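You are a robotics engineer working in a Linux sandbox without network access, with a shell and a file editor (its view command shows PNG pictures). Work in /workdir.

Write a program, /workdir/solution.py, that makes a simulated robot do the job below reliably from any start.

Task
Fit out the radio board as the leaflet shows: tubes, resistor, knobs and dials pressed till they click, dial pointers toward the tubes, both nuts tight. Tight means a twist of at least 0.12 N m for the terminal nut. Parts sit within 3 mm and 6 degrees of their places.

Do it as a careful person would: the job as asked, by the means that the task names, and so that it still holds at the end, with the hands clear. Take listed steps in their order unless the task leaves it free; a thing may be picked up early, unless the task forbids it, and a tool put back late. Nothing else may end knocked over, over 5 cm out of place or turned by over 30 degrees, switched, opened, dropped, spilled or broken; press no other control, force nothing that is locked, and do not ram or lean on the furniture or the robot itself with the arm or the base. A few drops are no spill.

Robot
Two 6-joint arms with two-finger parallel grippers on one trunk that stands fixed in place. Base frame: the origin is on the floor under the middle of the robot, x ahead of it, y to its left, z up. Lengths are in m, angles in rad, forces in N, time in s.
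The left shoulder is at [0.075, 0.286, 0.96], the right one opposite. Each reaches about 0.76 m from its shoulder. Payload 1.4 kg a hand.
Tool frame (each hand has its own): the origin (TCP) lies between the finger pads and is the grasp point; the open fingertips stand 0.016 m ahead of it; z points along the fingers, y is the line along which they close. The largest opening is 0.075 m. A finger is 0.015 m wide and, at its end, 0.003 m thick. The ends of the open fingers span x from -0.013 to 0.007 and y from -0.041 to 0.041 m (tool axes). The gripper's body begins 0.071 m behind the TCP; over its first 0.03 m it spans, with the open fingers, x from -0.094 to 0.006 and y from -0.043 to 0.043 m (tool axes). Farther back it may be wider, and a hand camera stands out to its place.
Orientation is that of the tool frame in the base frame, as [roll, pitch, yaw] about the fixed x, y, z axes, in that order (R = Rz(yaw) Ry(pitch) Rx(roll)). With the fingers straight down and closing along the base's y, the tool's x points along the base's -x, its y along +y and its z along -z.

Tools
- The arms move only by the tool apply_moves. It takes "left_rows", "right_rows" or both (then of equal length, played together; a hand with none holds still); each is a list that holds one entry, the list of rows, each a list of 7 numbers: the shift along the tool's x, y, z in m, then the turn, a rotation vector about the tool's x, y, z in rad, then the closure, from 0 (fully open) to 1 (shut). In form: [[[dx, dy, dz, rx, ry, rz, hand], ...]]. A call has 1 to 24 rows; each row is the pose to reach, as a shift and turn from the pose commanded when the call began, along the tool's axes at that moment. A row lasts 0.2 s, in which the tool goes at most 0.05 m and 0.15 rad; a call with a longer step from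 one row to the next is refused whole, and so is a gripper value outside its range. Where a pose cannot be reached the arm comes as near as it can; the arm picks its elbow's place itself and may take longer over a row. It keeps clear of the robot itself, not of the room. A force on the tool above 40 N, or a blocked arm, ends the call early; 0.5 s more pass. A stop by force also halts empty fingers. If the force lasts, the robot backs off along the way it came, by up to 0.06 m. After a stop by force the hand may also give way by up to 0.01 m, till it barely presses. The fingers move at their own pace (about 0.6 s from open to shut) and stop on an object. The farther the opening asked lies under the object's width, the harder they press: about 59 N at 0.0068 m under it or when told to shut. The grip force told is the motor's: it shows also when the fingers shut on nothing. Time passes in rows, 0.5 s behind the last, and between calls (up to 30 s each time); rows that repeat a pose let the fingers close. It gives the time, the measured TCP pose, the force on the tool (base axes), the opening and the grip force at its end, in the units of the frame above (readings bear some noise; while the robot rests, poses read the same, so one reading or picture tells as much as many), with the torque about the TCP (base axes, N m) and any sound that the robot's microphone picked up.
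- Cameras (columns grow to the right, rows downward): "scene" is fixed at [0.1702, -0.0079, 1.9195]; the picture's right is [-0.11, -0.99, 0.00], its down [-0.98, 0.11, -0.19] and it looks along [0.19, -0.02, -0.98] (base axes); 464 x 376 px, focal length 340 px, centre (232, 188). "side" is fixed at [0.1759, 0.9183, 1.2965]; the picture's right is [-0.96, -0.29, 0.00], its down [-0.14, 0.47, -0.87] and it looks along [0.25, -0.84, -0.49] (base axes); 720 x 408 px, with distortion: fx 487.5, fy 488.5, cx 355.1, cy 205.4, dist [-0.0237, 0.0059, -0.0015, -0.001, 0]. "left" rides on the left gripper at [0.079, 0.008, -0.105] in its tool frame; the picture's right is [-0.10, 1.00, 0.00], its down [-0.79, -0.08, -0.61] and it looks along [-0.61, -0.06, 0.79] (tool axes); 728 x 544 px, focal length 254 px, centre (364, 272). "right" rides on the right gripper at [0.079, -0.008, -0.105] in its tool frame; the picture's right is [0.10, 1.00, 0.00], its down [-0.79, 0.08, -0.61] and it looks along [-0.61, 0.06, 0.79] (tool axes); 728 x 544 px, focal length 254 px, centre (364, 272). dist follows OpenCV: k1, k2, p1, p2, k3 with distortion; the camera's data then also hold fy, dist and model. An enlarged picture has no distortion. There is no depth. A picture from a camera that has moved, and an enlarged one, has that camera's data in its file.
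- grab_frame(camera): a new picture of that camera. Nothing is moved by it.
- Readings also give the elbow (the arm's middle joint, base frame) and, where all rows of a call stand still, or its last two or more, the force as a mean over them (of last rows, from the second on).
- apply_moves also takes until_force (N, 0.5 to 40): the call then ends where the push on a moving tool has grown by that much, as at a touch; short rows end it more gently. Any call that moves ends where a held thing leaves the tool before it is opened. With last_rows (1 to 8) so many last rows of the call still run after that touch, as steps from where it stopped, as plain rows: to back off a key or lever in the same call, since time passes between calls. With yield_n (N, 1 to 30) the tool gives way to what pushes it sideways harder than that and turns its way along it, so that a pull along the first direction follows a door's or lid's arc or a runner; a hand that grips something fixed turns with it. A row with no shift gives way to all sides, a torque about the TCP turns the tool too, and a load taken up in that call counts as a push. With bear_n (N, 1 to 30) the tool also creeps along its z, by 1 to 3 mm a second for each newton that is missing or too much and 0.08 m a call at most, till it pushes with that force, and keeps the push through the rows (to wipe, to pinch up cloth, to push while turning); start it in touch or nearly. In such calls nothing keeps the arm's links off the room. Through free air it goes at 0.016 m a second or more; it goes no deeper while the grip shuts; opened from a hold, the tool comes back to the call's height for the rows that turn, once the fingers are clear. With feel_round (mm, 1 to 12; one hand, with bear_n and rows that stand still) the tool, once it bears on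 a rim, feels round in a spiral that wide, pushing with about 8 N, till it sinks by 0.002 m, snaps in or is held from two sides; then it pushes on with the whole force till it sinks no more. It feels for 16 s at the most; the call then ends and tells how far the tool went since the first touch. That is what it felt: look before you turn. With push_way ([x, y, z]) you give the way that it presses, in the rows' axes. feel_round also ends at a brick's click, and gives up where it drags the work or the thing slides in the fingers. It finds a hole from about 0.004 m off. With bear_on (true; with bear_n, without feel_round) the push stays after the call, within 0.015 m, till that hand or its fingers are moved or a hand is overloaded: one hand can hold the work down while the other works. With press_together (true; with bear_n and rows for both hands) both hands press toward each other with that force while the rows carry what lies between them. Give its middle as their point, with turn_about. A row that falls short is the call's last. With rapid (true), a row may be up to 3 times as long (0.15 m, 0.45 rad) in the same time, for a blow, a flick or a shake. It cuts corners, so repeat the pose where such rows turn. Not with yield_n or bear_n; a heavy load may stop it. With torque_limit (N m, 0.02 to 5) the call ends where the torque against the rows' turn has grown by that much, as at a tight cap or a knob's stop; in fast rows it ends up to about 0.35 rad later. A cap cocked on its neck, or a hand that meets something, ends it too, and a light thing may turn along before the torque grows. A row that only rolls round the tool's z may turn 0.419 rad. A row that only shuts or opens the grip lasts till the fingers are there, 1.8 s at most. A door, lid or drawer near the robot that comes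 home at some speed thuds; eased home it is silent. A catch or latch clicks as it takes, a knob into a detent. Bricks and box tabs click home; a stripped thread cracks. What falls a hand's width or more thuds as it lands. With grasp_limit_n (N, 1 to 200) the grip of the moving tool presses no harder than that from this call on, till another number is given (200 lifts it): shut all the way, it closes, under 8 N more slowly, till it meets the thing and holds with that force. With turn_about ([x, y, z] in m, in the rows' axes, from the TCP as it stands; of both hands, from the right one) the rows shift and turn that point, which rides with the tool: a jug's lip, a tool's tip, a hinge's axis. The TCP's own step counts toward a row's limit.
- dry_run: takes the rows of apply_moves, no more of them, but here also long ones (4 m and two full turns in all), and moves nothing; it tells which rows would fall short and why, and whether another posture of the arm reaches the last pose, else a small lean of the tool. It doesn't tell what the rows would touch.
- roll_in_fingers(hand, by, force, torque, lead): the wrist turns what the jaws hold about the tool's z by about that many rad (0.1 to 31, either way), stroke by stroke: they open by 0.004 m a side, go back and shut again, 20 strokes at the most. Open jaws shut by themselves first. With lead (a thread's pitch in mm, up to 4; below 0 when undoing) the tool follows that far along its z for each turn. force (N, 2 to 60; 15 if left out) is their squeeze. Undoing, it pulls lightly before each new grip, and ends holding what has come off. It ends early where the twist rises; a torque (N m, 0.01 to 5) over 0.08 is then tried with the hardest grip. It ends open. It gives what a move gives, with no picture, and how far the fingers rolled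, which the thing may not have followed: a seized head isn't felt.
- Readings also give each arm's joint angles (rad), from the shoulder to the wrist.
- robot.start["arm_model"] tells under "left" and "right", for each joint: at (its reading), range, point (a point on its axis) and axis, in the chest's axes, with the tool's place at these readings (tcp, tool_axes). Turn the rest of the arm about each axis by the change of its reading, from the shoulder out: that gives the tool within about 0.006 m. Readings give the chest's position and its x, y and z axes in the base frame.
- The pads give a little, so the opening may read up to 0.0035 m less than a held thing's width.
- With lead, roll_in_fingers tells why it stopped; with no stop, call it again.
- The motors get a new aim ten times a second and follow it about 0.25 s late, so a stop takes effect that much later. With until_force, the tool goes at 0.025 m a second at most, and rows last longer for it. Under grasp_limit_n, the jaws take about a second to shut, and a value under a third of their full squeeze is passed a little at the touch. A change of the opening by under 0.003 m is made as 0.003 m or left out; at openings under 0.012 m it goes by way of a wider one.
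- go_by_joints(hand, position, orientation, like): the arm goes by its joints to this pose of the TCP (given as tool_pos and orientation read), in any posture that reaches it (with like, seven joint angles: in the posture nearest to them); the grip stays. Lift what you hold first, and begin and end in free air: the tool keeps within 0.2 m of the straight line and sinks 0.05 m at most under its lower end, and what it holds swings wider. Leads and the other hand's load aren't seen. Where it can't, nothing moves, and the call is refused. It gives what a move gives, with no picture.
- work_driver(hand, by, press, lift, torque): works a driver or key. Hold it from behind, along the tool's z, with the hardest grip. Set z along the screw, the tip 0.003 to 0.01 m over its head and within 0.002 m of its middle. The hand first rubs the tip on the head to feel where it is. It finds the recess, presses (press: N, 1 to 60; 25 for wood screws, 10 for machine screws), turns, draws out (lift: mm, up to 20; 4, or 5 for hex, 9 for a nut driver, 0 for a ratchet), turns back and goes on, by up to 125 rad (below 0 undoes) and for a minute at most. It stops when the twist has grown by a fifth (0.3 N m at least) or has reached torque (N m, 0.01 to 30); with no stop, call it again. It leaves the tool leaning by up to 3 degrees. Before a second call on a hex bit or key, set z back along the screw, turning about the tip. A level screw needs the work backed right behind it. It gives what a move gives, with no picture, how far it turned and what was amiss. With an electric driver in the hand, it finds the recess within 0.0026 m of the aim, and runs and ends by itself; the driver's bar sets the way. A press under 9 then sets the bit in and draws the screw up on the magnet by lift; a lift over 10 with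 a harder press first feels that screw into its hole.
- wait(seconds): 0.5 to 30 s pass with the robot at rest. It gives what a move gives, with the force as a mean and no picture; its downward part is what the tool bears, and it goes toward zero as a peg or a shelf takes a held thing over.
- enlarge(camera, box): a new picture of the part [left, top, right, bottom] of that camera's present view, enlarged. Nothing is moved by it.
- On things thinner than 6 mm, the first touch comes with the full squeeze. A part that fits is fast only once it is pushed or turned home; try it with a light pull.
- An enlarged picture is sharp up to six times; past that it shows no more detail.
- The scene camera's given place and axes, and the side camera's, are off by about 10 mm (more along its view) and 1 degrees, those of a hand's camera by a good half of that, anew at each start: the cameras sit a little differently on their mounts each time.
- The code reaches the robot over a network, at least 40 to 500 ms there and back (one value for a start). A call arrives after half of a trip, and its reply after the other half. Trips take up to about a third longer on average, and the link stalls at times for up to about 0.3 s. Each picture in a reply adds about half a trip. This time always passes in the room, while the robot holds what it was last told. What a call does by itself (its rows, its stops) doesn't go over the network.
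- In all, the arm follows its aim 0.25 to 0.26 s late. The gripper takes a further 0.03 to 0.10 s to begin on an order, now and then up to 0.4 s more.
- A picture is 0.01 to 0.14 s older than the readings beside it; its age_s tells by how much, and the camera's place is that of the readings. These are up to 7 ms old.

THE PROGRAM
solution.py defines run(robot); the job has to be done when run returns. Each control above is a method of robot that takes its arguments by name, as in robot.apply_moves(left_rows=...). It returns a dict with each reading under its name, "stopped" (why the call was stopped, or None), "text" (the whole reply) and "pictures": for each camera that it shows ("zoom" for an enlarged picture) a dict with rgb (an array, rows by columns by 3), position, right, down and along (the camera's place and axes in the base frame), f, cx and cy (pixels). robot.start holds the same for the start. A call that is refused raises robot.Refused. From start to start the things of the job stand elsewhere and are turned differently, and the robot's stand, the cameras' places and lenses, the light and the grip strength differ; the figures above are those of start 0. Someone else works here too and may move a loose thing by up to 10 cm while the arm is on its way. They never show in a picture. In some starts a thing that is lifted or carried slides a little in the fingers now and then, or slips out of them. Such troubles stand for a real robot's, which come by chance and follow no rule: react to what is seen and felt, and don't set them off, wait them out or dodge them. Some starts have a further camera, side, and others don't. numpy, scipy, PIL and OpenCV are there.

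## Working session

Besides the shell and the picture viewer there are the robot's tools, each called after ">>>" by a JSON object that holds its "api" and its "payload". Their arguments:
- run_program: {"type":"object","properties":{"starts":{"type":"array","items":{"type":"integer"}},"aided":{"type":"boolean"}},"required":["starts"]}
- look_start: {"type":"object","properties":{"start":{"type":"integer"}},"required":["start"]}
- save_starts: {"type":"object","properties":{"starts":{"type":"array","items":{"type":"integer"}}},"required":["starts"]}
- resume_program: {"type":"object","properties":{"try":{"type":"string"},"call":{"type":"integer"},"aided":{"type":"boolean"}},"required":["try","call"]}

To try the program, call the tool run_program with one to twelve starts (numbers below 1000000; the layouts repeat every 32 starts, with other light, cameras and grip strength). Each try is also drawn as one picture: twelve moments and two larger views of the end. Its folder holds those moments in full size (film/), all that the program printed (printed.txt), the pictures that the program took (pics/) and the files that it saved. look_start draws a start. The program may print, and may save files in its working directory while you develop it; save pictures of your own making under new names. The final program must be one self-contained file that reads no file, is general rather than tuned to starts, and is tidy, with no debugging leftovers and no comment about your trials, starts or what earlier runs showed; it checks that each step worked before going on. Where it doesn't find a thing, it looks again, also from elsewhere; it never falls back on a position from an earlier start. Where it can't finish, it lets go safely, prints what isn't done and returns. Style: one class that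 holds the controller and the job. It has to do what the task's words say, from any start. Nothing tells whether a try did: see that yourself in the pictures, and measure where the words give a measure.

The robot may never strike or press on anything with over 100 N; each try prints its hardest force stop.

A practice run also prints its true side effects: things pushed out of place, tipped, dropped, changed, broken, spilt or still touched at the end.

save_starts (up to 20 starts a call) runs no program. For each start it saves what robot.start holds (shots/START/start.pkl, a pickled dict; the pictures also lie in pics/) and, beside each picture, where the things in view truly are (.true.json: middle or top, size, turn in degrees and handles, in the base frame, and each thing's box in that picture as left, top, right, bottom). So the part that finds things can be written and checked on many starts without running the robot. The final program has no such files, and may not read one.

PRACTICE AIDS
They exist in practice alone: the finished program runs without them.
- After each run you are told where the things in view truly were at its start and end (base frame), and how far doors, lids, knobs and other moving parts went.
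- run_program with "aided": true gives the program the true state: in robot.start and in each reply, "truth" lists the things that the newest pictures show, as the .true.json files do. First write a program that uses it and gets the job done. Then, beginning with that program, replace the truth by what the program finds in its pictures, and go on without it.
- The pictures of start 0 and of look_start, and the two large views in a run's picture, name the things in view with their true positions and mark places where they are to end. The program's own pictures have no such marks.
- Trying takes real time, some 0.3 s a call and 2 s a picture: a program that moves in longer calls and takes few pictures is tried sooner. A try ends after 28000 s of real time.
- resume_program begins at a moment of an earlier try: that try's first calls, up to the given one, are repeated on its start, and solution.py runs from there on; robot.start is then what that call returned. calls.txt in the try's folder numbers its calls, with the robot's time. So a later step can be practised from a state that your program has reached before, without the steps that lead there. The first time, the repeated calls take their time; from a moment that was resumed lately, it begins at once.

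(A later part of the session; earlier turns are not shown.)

View /workdir/tmp/m.png

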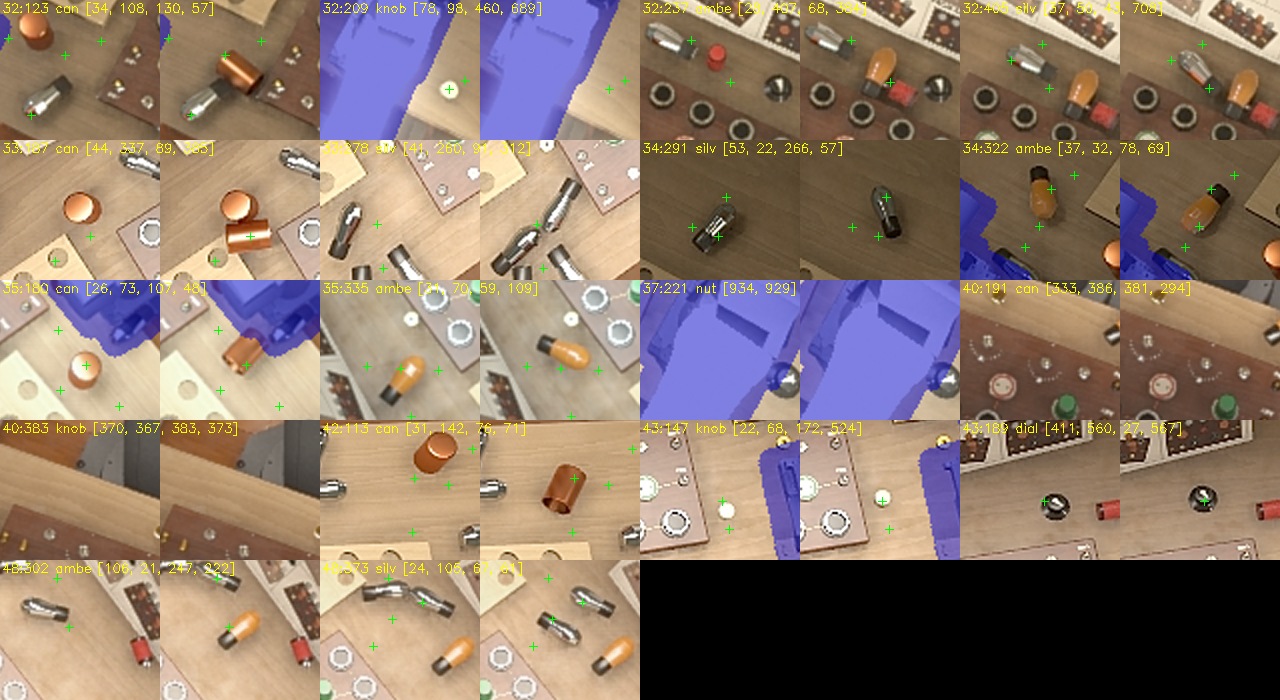

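```bash
cd /workdir && ls && cat mk.sh && cat src/a_head.py src/b_model.py
```

```text
__pycache__
dev
mk.sh
mont.py
pics
runs
shots
solution.py
src
start0
tmp
truth.py
#!/bin/bash
# mk.sh NAME [checkpoint.pkl]
cd /workdir; cat src/[a-y]_*.py dev/tap.py > solution.py
python - "$2" >> solution.py <<'P'
import sys,base64,zlib
print('CHECKPOINT =',repr(base64.b64encode(zlib.compress(open(sys.argv[1],'rb').read())).decode() if sys.argv[1] else ''))
P
cat "dev/$1.py" >> solution.py; python -m py_compile solution.py
"""Fit out the breadboard radio in the order of its leaflet.

Both arms calibrate themselves on the board's markings, find the loose parts
with the hand cameras and fit them one by one under visual control.
Poses are 4x4 matrices in the base frame and may come in batches.
"""
from contextlib import suppress
from types import SimpleNamespace

import cv2
import numpy as np
from scipy.optimize import least_squares
from scipy.spatial.transform import Rotation

MM = 1e-3
DEG = np.pi / 180
X, Y, Z = 0, 1, 2


def turn(axis, angle):
    """Pose turned about one coordinate axis."""
    angle = np.asarray(angle, float)
    pose = np.tile(np.eye(4), angle.shape + (1, 1))
    i, j = (axis + 1) % 3, (axis + 2) % 3
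    pose[..., i, i] = pose[..., j, j] = np.cos(angle)
    pose[..., j, i] = np.sin(angle)
    pose[..., i, j] = -np.sin(angle)
    return pose


def shift(x=0.0, y=0.0, z=0.0):
    """Pose moved along the coordinate axes."""
    offset = np.stack(np.broadcast_arrays(x, y, z), -1)
    pose = np.tile(np.eye(4), offset.shape[:-1] + (1, 1))
    pose[..., :3, 3] = offset
    return pose


def invert(pose):
    inverse = np.array(pose)
    inverse[..., :3, :3] = np.swapaxes(pose[..., :3, :3], -1, -2)
    inverse[..., :3, 3:] = -inverse[..., :3, :3] @ pose[..., :3, 3:]
    return inverse


def to_pose(step):
    """Pose from a shift followed by a rotation vector."""
    step = np.asarray(step, float)
    pose = shift(step[..., 0], step[..., 1], step[..., 2])
    pose[..., :3, :3] = Rotation.from_rotvec(step[..., 3:]).as_matrix()
    return pose


def to_step(pose):
    return np.concatenate([pose[..., :3, 3], Rotation.from_matrix(pose[..., :3, :3]).as_rotvec()], -1)


def carry(pose, points):
    """Points of a frame, seen from the frame that the pose is given in."""
    return points @ np.swapaxes(pose[..., :3, :3], -1, -2) + pose[..., None, :3, 3]


def length(vectors):
    return np.linalg.norm(vectors, axis=-1)


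def unit(vectors):
    return vectors / (length(vectors)[..., None] + 1e-12)


def grid(*axes):
    """All combinations of the given values, as one flat array for each axis."""
    return [values.ravel() for values in np.meshgrid(*axes, indexing="ij")]


def wrap(angle, period=2 * np.pi):
    return (angle + period / 2) % period - period / 2


def first_of(entry):
    return entry[0]


def is_upright(pose):
    return pose[2, 2] > 0.7


def heading_of(pose):
    return np.arctan2(pose[1, 0], pose[0, 0])


def pointing(heading, lean, roll=0.0):
    """Tool orientation: fingers down, leaning toward a heading, camera behind them."""
    return turn(Z, heading) @ turn(Y, np.pi - np.asarray(lean)) @ turn(Z, roll)


# The robot. Each joint is given by its axis and its offset from the joint before.
SIDE = {"left": 1, "right": -1}
OTHER = {"left": "right", "right": "left"}
JOINTS = ((Z, shift()), (Y, shift(0.02)), (Y, shift(z=0.264)),
          (Y, shift(-0.06, 0, 0.245)), (X, shift(z=0.074)), (Z, shift()))
FLANGE = shift(0.044, 0, 0.1663)
LOWEST = np.array([-2.5, -1.5, 0.36, -1.51, -1.51, -2.03])
HIGHEST = np.array([2.5, 2.0, 2.95, 1.51, 1.51, 2.03])
STIFFNESS = np.array([80.0, 80.0, 80.0, 10.0, 10.0, 10.0])
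FRICTION_LAG = np.array([0.15, 0.4, 0.3, 0.25, 0.2, 0.2]) * DEG
JOINT_STEP = np.array([0.14, 0.14, 0.16, 0.25, 0.25, 0.3])
RUN_UP = np.array([0.7, 1.2, 1.0, 1.6, 1.6, 1.6]) * DEG
MASSES = ((1, 1.47, (0, 0, 0.132)), (2, 0.98, (-0.03, 0, 0.122)), (3, 0.47, (0, 0, 0.037)),
          (4, 0.4, (0, 0, 0.03)), (5, 0.7, (0.009, 0, 0.086)))
MOUNT = {"left": to_pose([0.0794, 0.0077, -0.1045, -0.4964, -0.5473, 1.6020]),
         "right": to_pose([0.0791, -0.0077, -0.1040, -0.5332, -0.4845, 1.4156])}
OPENING = 0.075
FINGERTIP = (0, 0, 11 * MM)
FREE = (0, 0, 0)
PARKED = np.array([0, -0.29, 2.0, 1.44, 0, 0])
# Spread of an arm's errors: joint offsets, sag, foot pose and camera mount.
ARM_SPREAD = np.r_[0.01, 0.02, 0.02, 0.05, 0.05, 0.05, 1e-6, 0.001, 0.002, 0.006, 0.015, 1e-6,
                   [0.004] * 3, 0.015, 0.02, 0.002, [0.005] * 3, [0.008] * 3]
# Corners (x, z, thickness) of a finger and (x, y, z) of the gripper's body.
FINGER = np.array([(6, 16, 3), (-7, 16, 3), (6, -10, 8), (6, -45, 21), (6, -62, 21),
                   (-67, -36, 12), (-100, -52, 21), (-100, -62, 21)]) * MM
BODY = np.array(grid((-96, 7), (-46, 46), (-60, -90))).T * MM


def outward(hand, x, y):
    """Heading from an arm's foot to a place."""
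    return np.arctan2(y - 0.3 * SIDE[hand], x - 0.06)


def chain(angles):
    """Frames of the six joints and of the tool, seen from the arm's foot."""
    frames = [np.eye(4)]
    for k, (axis, offset) in enumerate(JOINTS):
        frames.append(frames[-1] @ offset @ turn(axis, angles[..., k]))
    return frames[1:] + [frames[-1] @ FLANGE]


def solve_chain(pose):
    """Joint angles, elbow up, for a tool pose seen from the arm's foot; NaN out of reach."""
    wrist = pose @ invert(FLANGE)
    swing = np.arctan2(wrist[..., 1, 3], wrist[..., 0, 3])
    wrist = turn(Z, -swing) @ wrist
    pitch = np.arctan2(wrist[..., 0, 2], wrist[..., 2, 2]) % (2 * np.pi)
    out = wrist[..., 0, 3] - 0.02 - 0.074 * np.sin(pitch)
    up = wrist[..., 2, 3] - 0.074 * np.cos(pitch)
    upper, fore = 0.264, np.hypot(0.06, 0.245)
    cosine = (out ** 2 + up ** 2 - upper ** 2 - fore ** 2) / (2 * upper * fore)
    bend = np.where(abs(cosine) < 1, np.arccos(np.clip(cosine, -1, 1)), np.nan)
    shoulder = np.arctan2(out, up) - np.arctan2(fore * np.sin(bend), upper + fore * cosine)
    elbow = bend + np.arctan2(0.06, 0.245)
    return np.stack([swing, shoulder, elbow, pitch - shoulder - elbow, -np.arcsin(np.clip(wrist[..., 1, 2], -1, 1)),
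                     np.arctan2(wrist[..., 1, 0], wrist[..., 1, 1])], -1)


def joint_torques(frames, point, force, joints=6):
    """Torques that a force at a point puts on the first joints."""
    torques = np.zeros(point.shape[:-1] + (6,))
    for k in range(joints):
        moment = np.cross(point - frames[k][..., :3, 3], force)
        torques[..., k] = (moment * frames[k][..., :3, JOINTS[k][0]]).sum(-1)
    return torques


def weight_torques(angles):
    frames = chain(angles)
    return sum(joint_torques(frames, (frames[k] @ np.r_[centre, 1])[..., :3], (0, 0, -9.81 * mass), k + 1)
               for k, mass, centre in MASSES)


def finger_corners(width):
    """Corners of both fingers in the tool frame."""
    x, z, thickness = np.vstack([FINGER, FINGER * (1, 1, 0)]).T
    return [np.c_[x, side * (width / 2 + thickness), z] for side in (-1, 1)]


# Colours are square roots of RGB. Shiny surfaces take any colour, so they have none.
BLACK, WHITE, CREAM = (0.25, 0.25, 0.25), (0.95, 0.92, 0.88), (0.9, 0.85, 0.72)
MAHOGANY = (0.55, 0.42, 0.38)
BRASS, AMBER, COPPER, YELLOW = (0.72, 0.58, 0.3), (0.82, 0.56, 0.25), (0.75, 0.45, 0.28), (0.95, 0.8, 0.3)
GREEN, RED, BLUE = (0.42, 0.65, 0.42), (0.8, 0.38, 0.36), (0.42, 0.52, 0.78)
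SHINY = (np.nan,) * 3


def turned(*outline):
    """Solid of revolution from nodes (radius mm, height mm, colour up to the next node)."""
    outline = outline if outline[0][1] == outline[1][1] else ((0, *outline[0][1:]), *outline)
    nodes = np.array([node[:2] for node in outline]) * MM
    return SimpleNamespace(nodes=nodes, colours=np.array([node[2] for node in outline[:-1]]),
                           radius=nodes[:, 0].max(), height=nodes[:, 1].max())


def outer_radius(solid, heights):
    rising = solid.nodes[:solid.nodes[:, 1].argmax() + 1]
    return np.interp(heights, rising[:, 1], rising[:, 0], left=0, right=0)


def is_hidden(solid, points, eye):
    sight = points[:, None] + unit(eye - points)[:, None] * np.geomspace(0.002, 0.08, 14)[:, None]
    return (length(sight[..., :2]) < outer_radius(solid, sight[..., 2]) - 0.3 * MM).any(1)


def solid_edges(solid, eye, backdrop, spacing=2 * MM):
    """Visible edges of a turned solid as rows of point, tangent and contrast (right minus left)."""
    nodes, colours = solid.nodes, solid.colours
    slopes = np.diff(nodes, axis=0)
    normals = unit(slopes[:, ::-1] * (1, -1))
    distance, bearing = np.hypot(eye[0], eye[1]), np.arctan2(eye[1], eye[0])
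    rows = [np.zeros((0, 9))]
    for k in range(1, len(slopes)):
        radius, height = nodes[k]
        angle = np.linspace(0, 2 * np.pi, max(8, int(2 * np.pi * radius / spacing)), endpoint=False)
        below, above = normals[k - 1:k + 1] @ [distance * np.cos(angle - bearing) - radius,
                                               np.full_like(angle, eye[2] - height)] > 0
        convex = slopes[k - 1, 0] * slopes[k, 1] > slopes[k - 1, 1] * slopes[k, 0]
        painted = not np.array_equal(colours[k - 1], colours[k], equal_nan=True)
        contrast = np.where(below[:, None], colours[k - 1], backdrop) - np.where(above[:, None], colours[k], backdrop)
        tangent = np.c_[-np.sin(angle), np.cos(angle), 0 * angle]
        ring = np.c_[radius * np.cos(angle), radius * np.sin(angle), height + 0 * angle, tangent, contrast]
        rows.append(ring[(below & above & painted) | ((below != above) & convex)])
    for k in np.flatnonzero(normals[:, 0] > 0.1):
        cosine = normals[k] @ (nodes[k] - (0, eye[2])) / (normals[k, 0] * distance + 1e-12)
        count = round(length(slopes[k]) / spacing)
        if abs(cosine) < 1 and count:
            radius, height = (nodes[k] + (np.arange(count)[:, None] + 0.5) / count * slopes[k]).T
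            for side in (-1, 1):
                angle = bearing + side * np.arccos(cosine)
                out = np.array([np.cos(angle), np.sin(angle)])
                shared = np.r_[side * unit(np.r_[slopes[k, 0] * out, slopes[k, 1]]), backdrop - colours[k]]
                rows.append(np.c_[radius[:, None] * out, height, np.tile(shared, (count, 1))])
    edges = np.vstack(rows)
    return edges[~is_hidden(solid, edges[:, :3], eye)]


def outline_edges(corners, contrast, count=3):
    """Edges of a flat mark whose corners (mm) run counter-clockwise; contrast is outside minus inside."""
    corners = np.array(corners, float) * MM
    sides = np.roll(corners, -1, 0) - corners
    return np.array([np.r_[corner + side * share, unit(side), contrast] for corner, side in zip(corners, sides)
                     for share in np.linspace(0, 1, count + 2)[1:-1] if length(side) > 2 * MM])


def carry_edges(pose, edges):
    return np.c_[carry(pose, edges[:, :3]), edges[:, 3:6] @ pose[:3, :3].T, edges[:, 6:]]


# The board. Its frame lies in the middle of its top, x along it, y toward the tubes.
TABLE = 0.74
BOARD_TOP = 0.0243
SOCKETS = [(x, 64) for x in (-140, -70, 0, 70, 140)]
COIL_PLACES = [(-105, 0), (0, 0), (105, 0)]
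SHAFTS = [(-113, -70), (113, -70), (-50, -62), (50, -62)]
POSTS = [(-168, -4), (-168, -66)]
CLIPS = (159.7, -35.8)
SOCKET = turned((22.8, 0, BLACK), (22.8, 3.3, BLACK), (21.6, 4.5, BLACK), (18.7, 4.5, SHINY), (18.7, 19.7, CREAM),
                (15.3, 19.7, BLACK), (15.3, 4, BLACK))
SHAFT = turned((8.3, 0, SHINY), (8.3, 2.6, WHITE), (7.8, 3.3, WHITE), (3, 3.3, BRASS), (3, 12.9, BRASS), (1.7, 14.4, BRASS),
               (0, 14.4, BRASS))
POST = turned((8.9, 0, BLACK), (8.9, 6.5, BLACK), (8, 7.5, BLACK), (2.8, 7.5, BRASS), (2.8, 17, BRASS), (1.9, 18.6, BRASS),
              (0, 18.6, BRASS))
COIL_BASE = {colour: turned((20.7, 0, CREAM), (20.8, 7.5, CREAM), (19.2, 9.7, CREAM), (18.2, 9.7, colour),
                            (13.5, 9.7, CREAM), (0, 9.7, CREAM)) for colour in (GREEN, RED, BLUE)}
PIN_HOLE = turned((4, 9.7, CREAM), (2.5, 9.7, BLACK), (0, 9.7, BLACK))
FIXTURES = ([(SOCKET, x, y) for x, y in SOCKETS] + [(SHAFT, x, y) for x, y in SHAFTS] + [(POST, x, y) for x, y in POSTS]
            + [(COIL_BASE[colour], x, y) for colour, (x, y) in zip((GREEN, RED, BLUE), COIL_PLACES)]
            + [(PIN_HOLE, x + pin, y) for x, y in COIL_PLACES for pin in (-8, 8)])
PRINT = np.subtract(MAHOGANY, WHITE)
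POINTER_MARK = outline_edges([(0, 24.2, 0), (4, 32.8, 0), (-4, 32.8, 0)], PRINT)
TICK_MARK = outline_edges([(0.4, 26.5, 0), (0.4, 30, 0), (-0.4, 30, 0), (-0.4, 26.5, 0)], PRINT, 1)
MARKS = np.vstack([carry_edges(shift(x * MM, -62 * MM) @ turn(Z, 15 * DEG * k), TICK_MARK if k else POINTER_MARK)
                   for x in (-50, 50) for k in range(-5, 6)])


def board_edges(eye):
    return np.vstack([MARKS] + [carry_edges(shift(x * MM, y * MM), solid_edges(
        solid, eye - (x * MM, y * MM, 0), MAHOGANY, 4 * MM)) for solid, x, y in FIXTURES])


def to_view(picture):
    """A picture's colours, its camera as told and a mask of the pixels that may be used."""
    pose = shift(*picture["position"])
    pose[:3, :3] = Rotation.from_matrix(np.array([picture[key] for key in ("right", "down", "along")]).T).as_matrix()
    clear = np.zeros(picture["rgb"].shape[:2], np.uint8)
    clear[3:-3, 3:-3] = 255
    return SimpleNamespace(pose=pose, focal=picture["f"], centre=np.array([picture["cx"], picture["cy"]]), clear=clear,
                           image=np.sqrt(picture["rgb"].astype(np.float32) / 255 + 0.01), smoothed={})


def project(view, points):
    """Picture coordinates of points; those behind the camera land far outside."""
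    local = (points - view.pose[:3, 3]) @ view.pose[:3, :3]
    return local[..., :2] / np.maximum(local[..., 2:], 1e-4) * view.focal + view.centre - 0.5


def eye_in(view, pose):
    return (invert(pose) @ view.pose[:, 3])[:3]


def sample(image, pixels):
    pixels = np.clip(pixels, -9, 9999).astype(np.float32)
    return cv2.remap(image, pixels[..., 0], pixels[..., 1], cv2.INTER_LINEAR)


def blur(image, sigma):
    return cv2.GaussianBlur(image, (0, 0), sigma)


def blurred(view, sigma):
    """The view's image, smoothed by about so many pixels."""
    level = round(2 * np.log2(max(sigma, 0.7)))
    if level not in view.smoothed:
        view.smoothed[level] = blur(view.image, 2 ** (level / 2))
    return view.smoothed[level]


def hide(view, points):
    """Mark what the hull of these points covers in the view as not to be used."""
    if ((points - view.pose[:3, 3]) @ view.pose[:3, 2]).min() > 0.005:
        hull = cv2.convexHull(np.clip(project(view, points), -2e4, 2e4).astype(np.int32))
        cv2.fillConvexPoly(view.clear, hull, 0)
        cv2.polylines(view.clear, [hull], True, 0, int(view.focal / 40))


def find_edges(view, edges, pose, reach):
    """Look across each edge for steps in colour; rows of gradient, noise, three offsets and their strengths."""
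    rays = edges[:, :3] - eye_in(view, pose)
    across = unit(np.cross(rays, edges[:, 3:6]))
    middle = project(view, carry(pose, edges[:, :3]))
    stride = (project(view, carry(pose, edges[:, :3] + across * 1e-4)) - middle) * 1e4
< truncated lines 351-500 >
...alf @ abs(inverse[:3, :3]) + radius + 0.05
        near = np.flatnonzero(columns[2] < np.float32(centre[2] + reach[2]))
        for axis in (Y, X):
            near = near[abs(columns[axis, near] - centre[axis]) < reach[axis]]
        if len(near):
            x, y, z = abs(inverse[:3, :3] @ columns[:, near] + inverse[:3, 3:]) - half[:, None]
            side = np.hypot(np.maximum(x, 0), np.maximum(y, 0)) + np.minimum(np.maximum(x, y), 0) - radius
            outside = np.hypot(np.maximum(side, 0), np.maximum(z, 0))
            nearest[near] = np.minimum(nearest[near], outside + np.minimum(np.maximum(side, z), 0))
    return nearest.reshape(points.shape[:-1])


# Balls that cover a finger (x, z, radius) and the rest of the hand (x, y, z, radius).
FINGER_BALLS = np.array([
    (4.5, 14.5, 1.6), (-5.5, 14.5, 1.6), (4, 8, 2.2), (-12, 7, 2.2), (3, 0, 3), (-7, 0, 3), (-19, 0, 3), (2, -9, 4),
    (-12, -11, 4), (-28, -9, 4), (1, -20, 5.5), (-19, -23, 6), (-38, -19, 5), (-1, -33, 8), (-30, -36, 8),
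    (-52, -31, 6), (-4, -51, 11), (-25, -52, 11), (-48, -50, 11), (-70, -48, 10), (-91, -55, 10)]) * MM
HAND_BALLS = np.array(
    [(x, y, -75, 18) for x in (-80, -44, -8) for y in (-32, 0, 32)] + [(-44, 0, z, 34) for z in (-105, -135, -166)]
    + [(-84, 0, -100, 18), (0, 0, -113, 12), (28, 0, -114, 12), (56, 0, -115, 14), (88, 0, -117, 23)]) * MM
LINK_BALLS = {3: np.array([(0, 0, 0, 42), (-55, 0, 74, 38), (-55, 0, 35, 32)]) * MM,
              2: np.array([(-60, 0, 185, 34), (-60, 0, 125, 34)]) * MM}


def hand_balls(width):
    x, z, radius = FINGER_BALLS.T
    return np.vstack([np.c_[x, side * (width / 2 + radius), z, radius] for side in (-1, 1)] + [HAND_BALLS])


def place_block(pose, item):
    return item[0] @ invert(pose), item[1], item[2]


def peg(x, y, radius, top, bottom=0):
    return block(shift(x * MM, y * MM), 0, 0, bottom * MM, top * MM, radius * MM)


CLIP_BLOCKS = [block(shift((CLIPS[0] + x) * MM, (CLIPS[1] + y) * MM), 2.9 * MM, half * MM, 0, top * MM)
               for x in (-17, 17) for y, half, top in ((-6.8, 1.4, 13.2), (6.8, 1.4, 13.2), (0, 8, 7.5))]
BOARD_BLOCKS = ([block(shift(), 0.19, 0.1, -BOARD_TOP, 0)] + CLIP_BLOCKS
                + [peg(x, y, 20, 20) for x, y in SOCKETS] + [peg(x, y, 21.5, 10) for x, y in COIL_PLACES]
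                + [peg(x, y, 3, 14.5) for x, y in SHAFTS] + [peg(x, y, 3, 18.6) for x, y in POSTS]
                + [peg(x, y, 9, 7.5) for x, y in POSTS])


# The parts. Their frames lie in the middle of their feet, z along their axes.
def kind(name, solid, bands, grip, looks, rests, tilts, extras=(), marks=np.zeros((0, 9)), period=0.0):
    """A kind of part, covered by bands and held by its grip band; each is radius, bottom and top in mm.

    Rests are the poses in which it is laid out. Tilts (degrees) are all at which it stays on a level top,
    each with how far off it may be let go. Extras are further solids with their x in mm.
    The period is the turn after which it looks the same.
    """
    balls = [(0, 0, height, radius) for radius, bottom, top in bands for height in
             np.linspace(bottom + min(radius, top - bottom) / 2, top - min(radius, top - bottom) / 2, 3)]
    return SimpleNamespace(name=name, solid=solid, extras=extras, marks=marks, period=period, grip=np.array(grip) * MM,
                           looks=looks, rests=rests, tilts=np.array(list(tilts.items())) * DEG,
                           blocks=[peg(0, 0, radius, top, bottom) for radius, bottom, top in bands],
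                           balls=np.array(balls) * MM, height=bands[-1][2] * MM, radius=max(bands)[0] * MM)


def lying(middle, radius, tilt=90):
    """Rest pose of a part on its side, this far along its axis over the origin."""
    return shift(z=radius * MM) @ turn(Y, tilt * DEG) @ shift(z=-middle * MM)


def laid(kind_of_part, tilt):
    """Pose of a part that touches a level top at this tilt, with its middle over the origin."""
    tilt = np.asarray(tilt, float)
    radius, height = np.vstack([kind_of_part.solid.nodes] + [solid.nodes + (abs(x) * MM, 0)
                                                             for solid, x in kind_of_part.extras]).T
    lowest = (height * np.cos(tilt)[..., None] - radius * abs(np.sin(tilt))[..., None]).min(-1)
    return shift(-kind_of_part.height / 2 * np.sin(tilt), 0, -lowest) @ turn(Y, tilt)


UPRIGHT, IN_RACK, ANY_GREY = shift(), shift(z=5 * MM), "dark grey pale"


def tube(name, colour, tints):
    return kind(name, turned((14.3, 0, BLACK), (15, 0.8, BLACK), (15, 25, BLACK), (14.2, 25, colour), (19.1, 55, colour),
                             (19.1, 71, colour), (12.5, 84.5, colour), (6, 88.7, colour), (0, 90, colour)),
                [(15, 0, 30), (19.2, 30, 90)], (19.1, 55, 71),
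                [(8, "dark grey"), (18, "dark grey"), (40, tints), (58, tints), (76, tints)],
                [lying(45, 18.2, 86), UPRIGHT, IN_RACK], {86: 0, 0: 0})


def coil(name, colour):
    return kind(name, turned((14.6, 9, BLACK), (14.6, 15.2, colour), (15, 15.8, colour), (15, 48.4, colour),
                             (14.6, 48.9, BLACK), (14.6, 54.6, BLACK), (13.2, 56, BLACK), (11.6, 56, colour), (0, 56, colour)),
                [(10, 0, 9), (15, 9, 56)], (15, 20, 54), [(along, name.split()[0]) for along in (23, 32, 41)],
                [UPRIGHT, lying(32, 15)], {90: 0, 0: 0, 180: 0}, [(PIN, -8), (PIN, 8)], period=np.pi)


PIN = turned((1, 0, SHINY), (2, 1.8, SHINY), (2, 9, SHINY))
DIAL_MARKS = np.vstack([
    outline_edges([(0, 13, 24.3), (-4.7, -7.2, 24.3), (4.7, -7.2, 24.3)], np.subtract(BLACK, WHITE), 10),
    outline_edges([(0.6, 16, 6.8), (0.6, 23, 3.4), (-0.6, 23, 3.4), (-0.6, 16, 6.8)], np.subtract(BLACK, WHITE))])
# The kinds that are easiest to tell come first.
KINDS = {k.name: k for k in (
    coil("green coil", GREEN), coil("red coil", RED), coil("blue coil", BLUE), tube("amber tube", AMBER, "amber"),
    kind("can", turned((0, 0, BLACK), (22.5, 0, COPPER), (24.5, 0, COPPER), (24.3, 63.5, COPPER), (23.7, 65.3, COPPER),
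                       (22, 66, COPPER), (0, 66, COPPER)), [(24.5, 0, 66)], (24.5, 15, 63),
         [(8, "copper"), (30, "copper amber"), (60, "copper amber pale grey")], [UPRIGHT], {0: 15, 90: 15, 180: 0}),
    kind("dial", turned((24, 0, BLACK), (24, 2.5, BLACK), (14.7, 7, BLACK), (14.7, 21.5, BLACK), (14, 23.3, BLACK),
                        (12.2, 24, BLACK), (0, 24, BLACK)), [(24, 0, 4), (19, 0, 6), (14.7, 6, 24)], (15, 8, 22),
         [(9, "dark grey")], [UPRIGHT], {0: 48, 116: 12, 180: 0}, marks=DIAL_MARKS, period=2 * np.pi),
    tube("silvered tube", SHINY, ANY_GREY),
    kind("knob", turned((0, 0, BLACK), (3.2, 0, CREAM), (12.45, 0, CREAM), (12.4, 17, CREAM), (11.4, 18.8, CREAM),
                        (9.7, 19.5, CREAM), (0, 19.5, CREAM)), [(12.5, 0, 19.5)], (12.5, 2, 17.5),
         [(9, "pale grey"), (17, "pale grey")], [UPRIGHT], {0: 32, 90: 22, 180: 0}),
    kind("nut", turned((0, 0, BLACK), (3.3, 0, BRASS), (7.8, 0, BRASS), (7.8, 4.5, BRASS), (11.3, 4.5, BRASS),
                       (11.3, 12, BRASS), (10.6, 13, BRASS), (3.3, 13, BLACK), (0, 13, BLACK)), [(11.5, 0, 13)],
         (11.4, 4.5, 13), [(9, "yellow amber pale grey")], [UPRIGHT], {0: 25, 90: 20, 180: 0}),
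    kind("resistor", turned((5, 0, SHINY), (5, 7.2, YELLOW), (5, 36.8, SHINY), (5, 44, SHINY), (0, 44, SHINY)),
         [(5, 0, 44)], (5, 10, 34), [(3, ANY_GREY), (12, "yellow"), (22, "yellow"), (32, "yellow"), (41, ANY_GREY)],
         [lying(22, 5)], {90: 0}))}


def telling_edges(kind_of_part, eye):
    """Visible edges that tell how a part is spun about its axis."""
    edges = np.vstack([kind_of_part.marks] + [carry_edges(shift(x * MM), solid_edges(
        solid, eye - (x * MM, 0, 0), np.array(SHINY), 0.75 * MM)) for solid, x in kind_of_part.extras])
    return edges[~is_hidden(kind_of_part.solid, edges[:, :3], eye)]


def part_edges(kind_of_part, eye):
    return np.vstack([solid_edges(kind_of_part.solid, eye, np.array(SHINY), 1.5 * MM), telling_edges(kind_of_part, eye)])


def find_spin(view, kind_of_part, pose):
    """By how much the spin at which a part's pins or marks show best beats any other, and the pose so spun."""
    spins = np.arange(-kind_of_part.period / 2, kind_of_part.period / 2, 3 * DEG)
    scores = np.zeros(len(spins))
    for k, spun in enumerate(pose @ turn(Z, spins)):
        found = find_edges(view, telling_edges(kind_of_part, eye_in(view, spun)), spun, 0.6 * MM)
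        near = np.exp(-0.5 * (found[:, 7:10] / (2 * found[:, 6:7])) ** 2)
        scores[k] = ((found[:, 10:] * near).max(1) - 0.2).sum()
    best = scores.argmax()
    apart = abs(wrap(spins - spins[best], kind_of_part.period)) > 25 * DEG
    return scores[best] - max(scores[apart].max(), 0), pose @ turn(Z, spins[best])


# The flat face of a finger: rows (a, b, c) of a x + b z < c.
PAD = np.array([(1, 0, 5 * MM), (0, 1, 15 * MM), (0, -1, 8 * MM), (-1, 0, 12 * MM), (-0.65, 0.76, 15.5 * MM)])


def to_grasps(kind_of_part, values):
    """Tool poses in a part's frame that close across its axis, and how much of its grip band lies on the pads.

    Values run from 0 to 1: the height in the band, the heading, the lean and the place on the pad.
    """
    _, bottom, top = kind_of_part.grip
    height, heading, lean, x, z = np.moveaxis(values, -1, 0)
    grasps = (shift(z=bottom + height * (top - bottom)) @ pointing(2 * np.pi * heading, 5.4 * lean - 2.7)
              @ shift((6 - 10 * x) * MM, 0, (4 - 18 * z) * MM))
    band = carry(invert(grasps), np.linspace((0, 0, bottom), (0, 0, top), 24))
    return grasps, (band[..., ::2] @ PAD[:, :2].T < PAD[:, 2]).all(-1).mean(-1) * (top - bottom)


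def to_touches(kind_of_part, pose, headings, leans, rolls):
    """Tool poses that lay a flat side of the shut fingertips on a part's far edge, and the way that side faces."""
    tools = pointing(headings, leans, rolls)
    across = np.c_[np.cos(rolls), -np.sin(rolls), 0 * rolls]
    facing = (tools[:, :3, :3] @ unit(across + abs(across[:, 1:2]) * (0, 0, 0.19))[..., None])[..., 0]
    radius, height = np.repeat(kind_of_part.solid.nodes, 36, 0).T
    angle = np.arange(len(radius)) * 10 * DEG
    surface = carry(pose, np.c_[radius * np.cos(angle), radius * np.sin(angle), height])
    depth = facing @ surface.T
    weights = np.exp((depth.min(1, keepdims=True) - depth) / (0.2 * MM))
    spots = (tools[:, :3, :3] @ (across * (6 * MM, 4 * MM, 0) + FINGERTIP)[..., None])[..., 0]
    tools[:, :3, 3] = weights @ surface / weights.sum(1, keepdims=True) - spots
    return tools, facing


def jaws(kind_of_part, gap):
    """Opening that leaves this gap on each side of a part."""
    return min(2 * (kind_of_part.grip[0] + gap), OPENING)


def corners_of(kind_of_part, pose, margin=0.0):
    reach = kind_of_part.radius + margin
    return carry(pose, np.array(grid((-reach, reach), (-reach, reach), (-margin, kind_of_part.height + margin))).T)


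def middle_of(kind_of_part, pose):
    return (pose @ (0, 0, kind_of_part.height / 2, 1))[..., :3]


def blocks_of(kind_of_part, pose):
    return [place_block(pose, item) for item in kind_of_part.blocks]


def square_round(point, half):
    return point + np.array(grid((-half, half), (-half, half), (0,))).T


def fit_part(view, kind_of_part, pose, information, reaches, slack=0.0):
    fit = fit_edges([view], lambda eye: part_edges(kind_of_part, eye), pose, information, reaches, slack)
    fit.pose = settle_spin(kind_of_part, fit.pose, pose)
    return fit


def reframe(information, pose):
    """Information about moves in an outer frame, restated for moves of a frame at this pose in it."""
    rotation = pose[:3, :3]
    change = np.block([[rotation, np.cross(pose[:3, 3], rotation.T).T], [np.zeros((3, 3)), rotation]])
    return change.T @ information @ change


def resting(kind_of_part, pose, across, up, tilt, yaw):
    """Prior for a part on a level top, from spreads (mm, degrees) about its middle in the room's axes."""
    return reframe(certainty(across, across, up, tilt, tilt, yaw), shift(*-middle_of(kind_of_part, pose)) @ pose)


def block_points(item):
    """Points whose hull is a round obstacle."""
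    inverse, half, radius = item
    angle, z = grid(np.arange(12) * np.pi / 6, (-half[2], half[2]))
    return carry(invert(inverse), np.c_[radius * np.cos(angle), radius * np.sin(angle), z])


def settle_spin(kind_of_part, pose, like):
    """The same pose, with a round part spun about its axis to be most like another."""
    return pose if kind_of_part.period else pose @ turn(Z, -heading_of(invert(like) @ pose))


def place(name, x, y, z, entry, snaps=False, unguided=None, above=0, pose=shift()):
    """Where a part belongs (mm); it meets its mount so much higher, and may have to start from farther above.

    Most mounts guide their part once it has entered. An unguided part is lowered by sight to the given height.
    """
    return SimpleNamespace(kind=KINDS[name], seat=shift(x * MM, y * MM, z * MM) @ pose, entry=entry * MM, snaps=snaps,
                           guided=unguided is None, lowered=(entry - 2 if unguided is None else unguided) * MM,
                           headroom=(max(entry, above) + 12) * MM)


ON_ITS_SIDE = turn(Y, np.pi / 2) @ shift(z=-KINDS["resistor"].height / 2)
PLACES = ([place("silvered tube", *SOCKETS[k], 5.7, 14, snaps=True) for k in (0, 1, 2, 4)]
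          + [place("amber tube", *SOCKETS[3], 5.7, 14, snaps=True)]
          + [place(colour + " coil", *spot, 1.2, 8.7) for colour, spot in zip(("green", "red", "blue"), COIL_PLACES)]
          + [place("can", *COIL_PLACES[k], 0, 9.7, unguided=-1, above=57) for k in (0, 2)]
          + [place("resistor", *CLIPS, 12.5, 5, snaps=True, unguided=3, pose=ON_ITS_SIDE)]
          + [place("nut", *spot, 13.2, 5.4) for spot in POSTS]
          + [place(name, *spot, 3.8, 10.6, snaps=True) for name, spot in zip(("knob", "knob", "dial", "dial"), SHAFTS)])
THREAD, PITCH, NOTCHES = 6 * MM, 1 * MM, 48
TWIST, AMPLE_TWIST = 0.12, 0.2
GAP, BACK_OFF, HOVER, LIFT = 6 * MM, 45 * MM, 6 * MM, 30 * MM
# Pushes that follow each other until a part clicks; those from the sides free one that jams.
PUSHES = ((0, 0, -13), (0, 0, -19), (0, 0, -25), (4, 0, -25), (0, 4, -25), (-4, 0, -25), (0, -4, -25), (0, 0, -31))
PLATFORM = block(shift(-0.1, 0), 0.26, 0.5, 0, 0.885)
# Tool places (x, y to the arm's side, heading, lean) that overlook the table, and the part of the picture to take.
OUTLOOKS = ((0.28, 0.14, -0.3, 0), (0.45, 0.06, -0.45, 0.4), (0.53, 0.26, -0.1, 0.42), (0.48, 0.32, 0.7, 0.3),
            (0.45, 0.3, 0, 0.15), (0.33, 0.33, 0.9, 0.05), (0.3, 0.3, 0.1, -0.1))
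WIDE = (110, 0, 618, 380)


def centred(grasp):
    """The grasp once the fingers have drawn the part's axis into the plane between them."""
    held = invert(grasp)
    axis, foot = held[:3, 2], held[:3, 3]
    level = unit(axis * (1, 0, 1))
    middle = foot - axis * (foot @ axis)
    return invert(shift(*middle * (1, 0, 1)) @ to_pose(np.r_[0, 0, 0, np.cross(axis, level)]) @ shift(*-middle) @ held)
```

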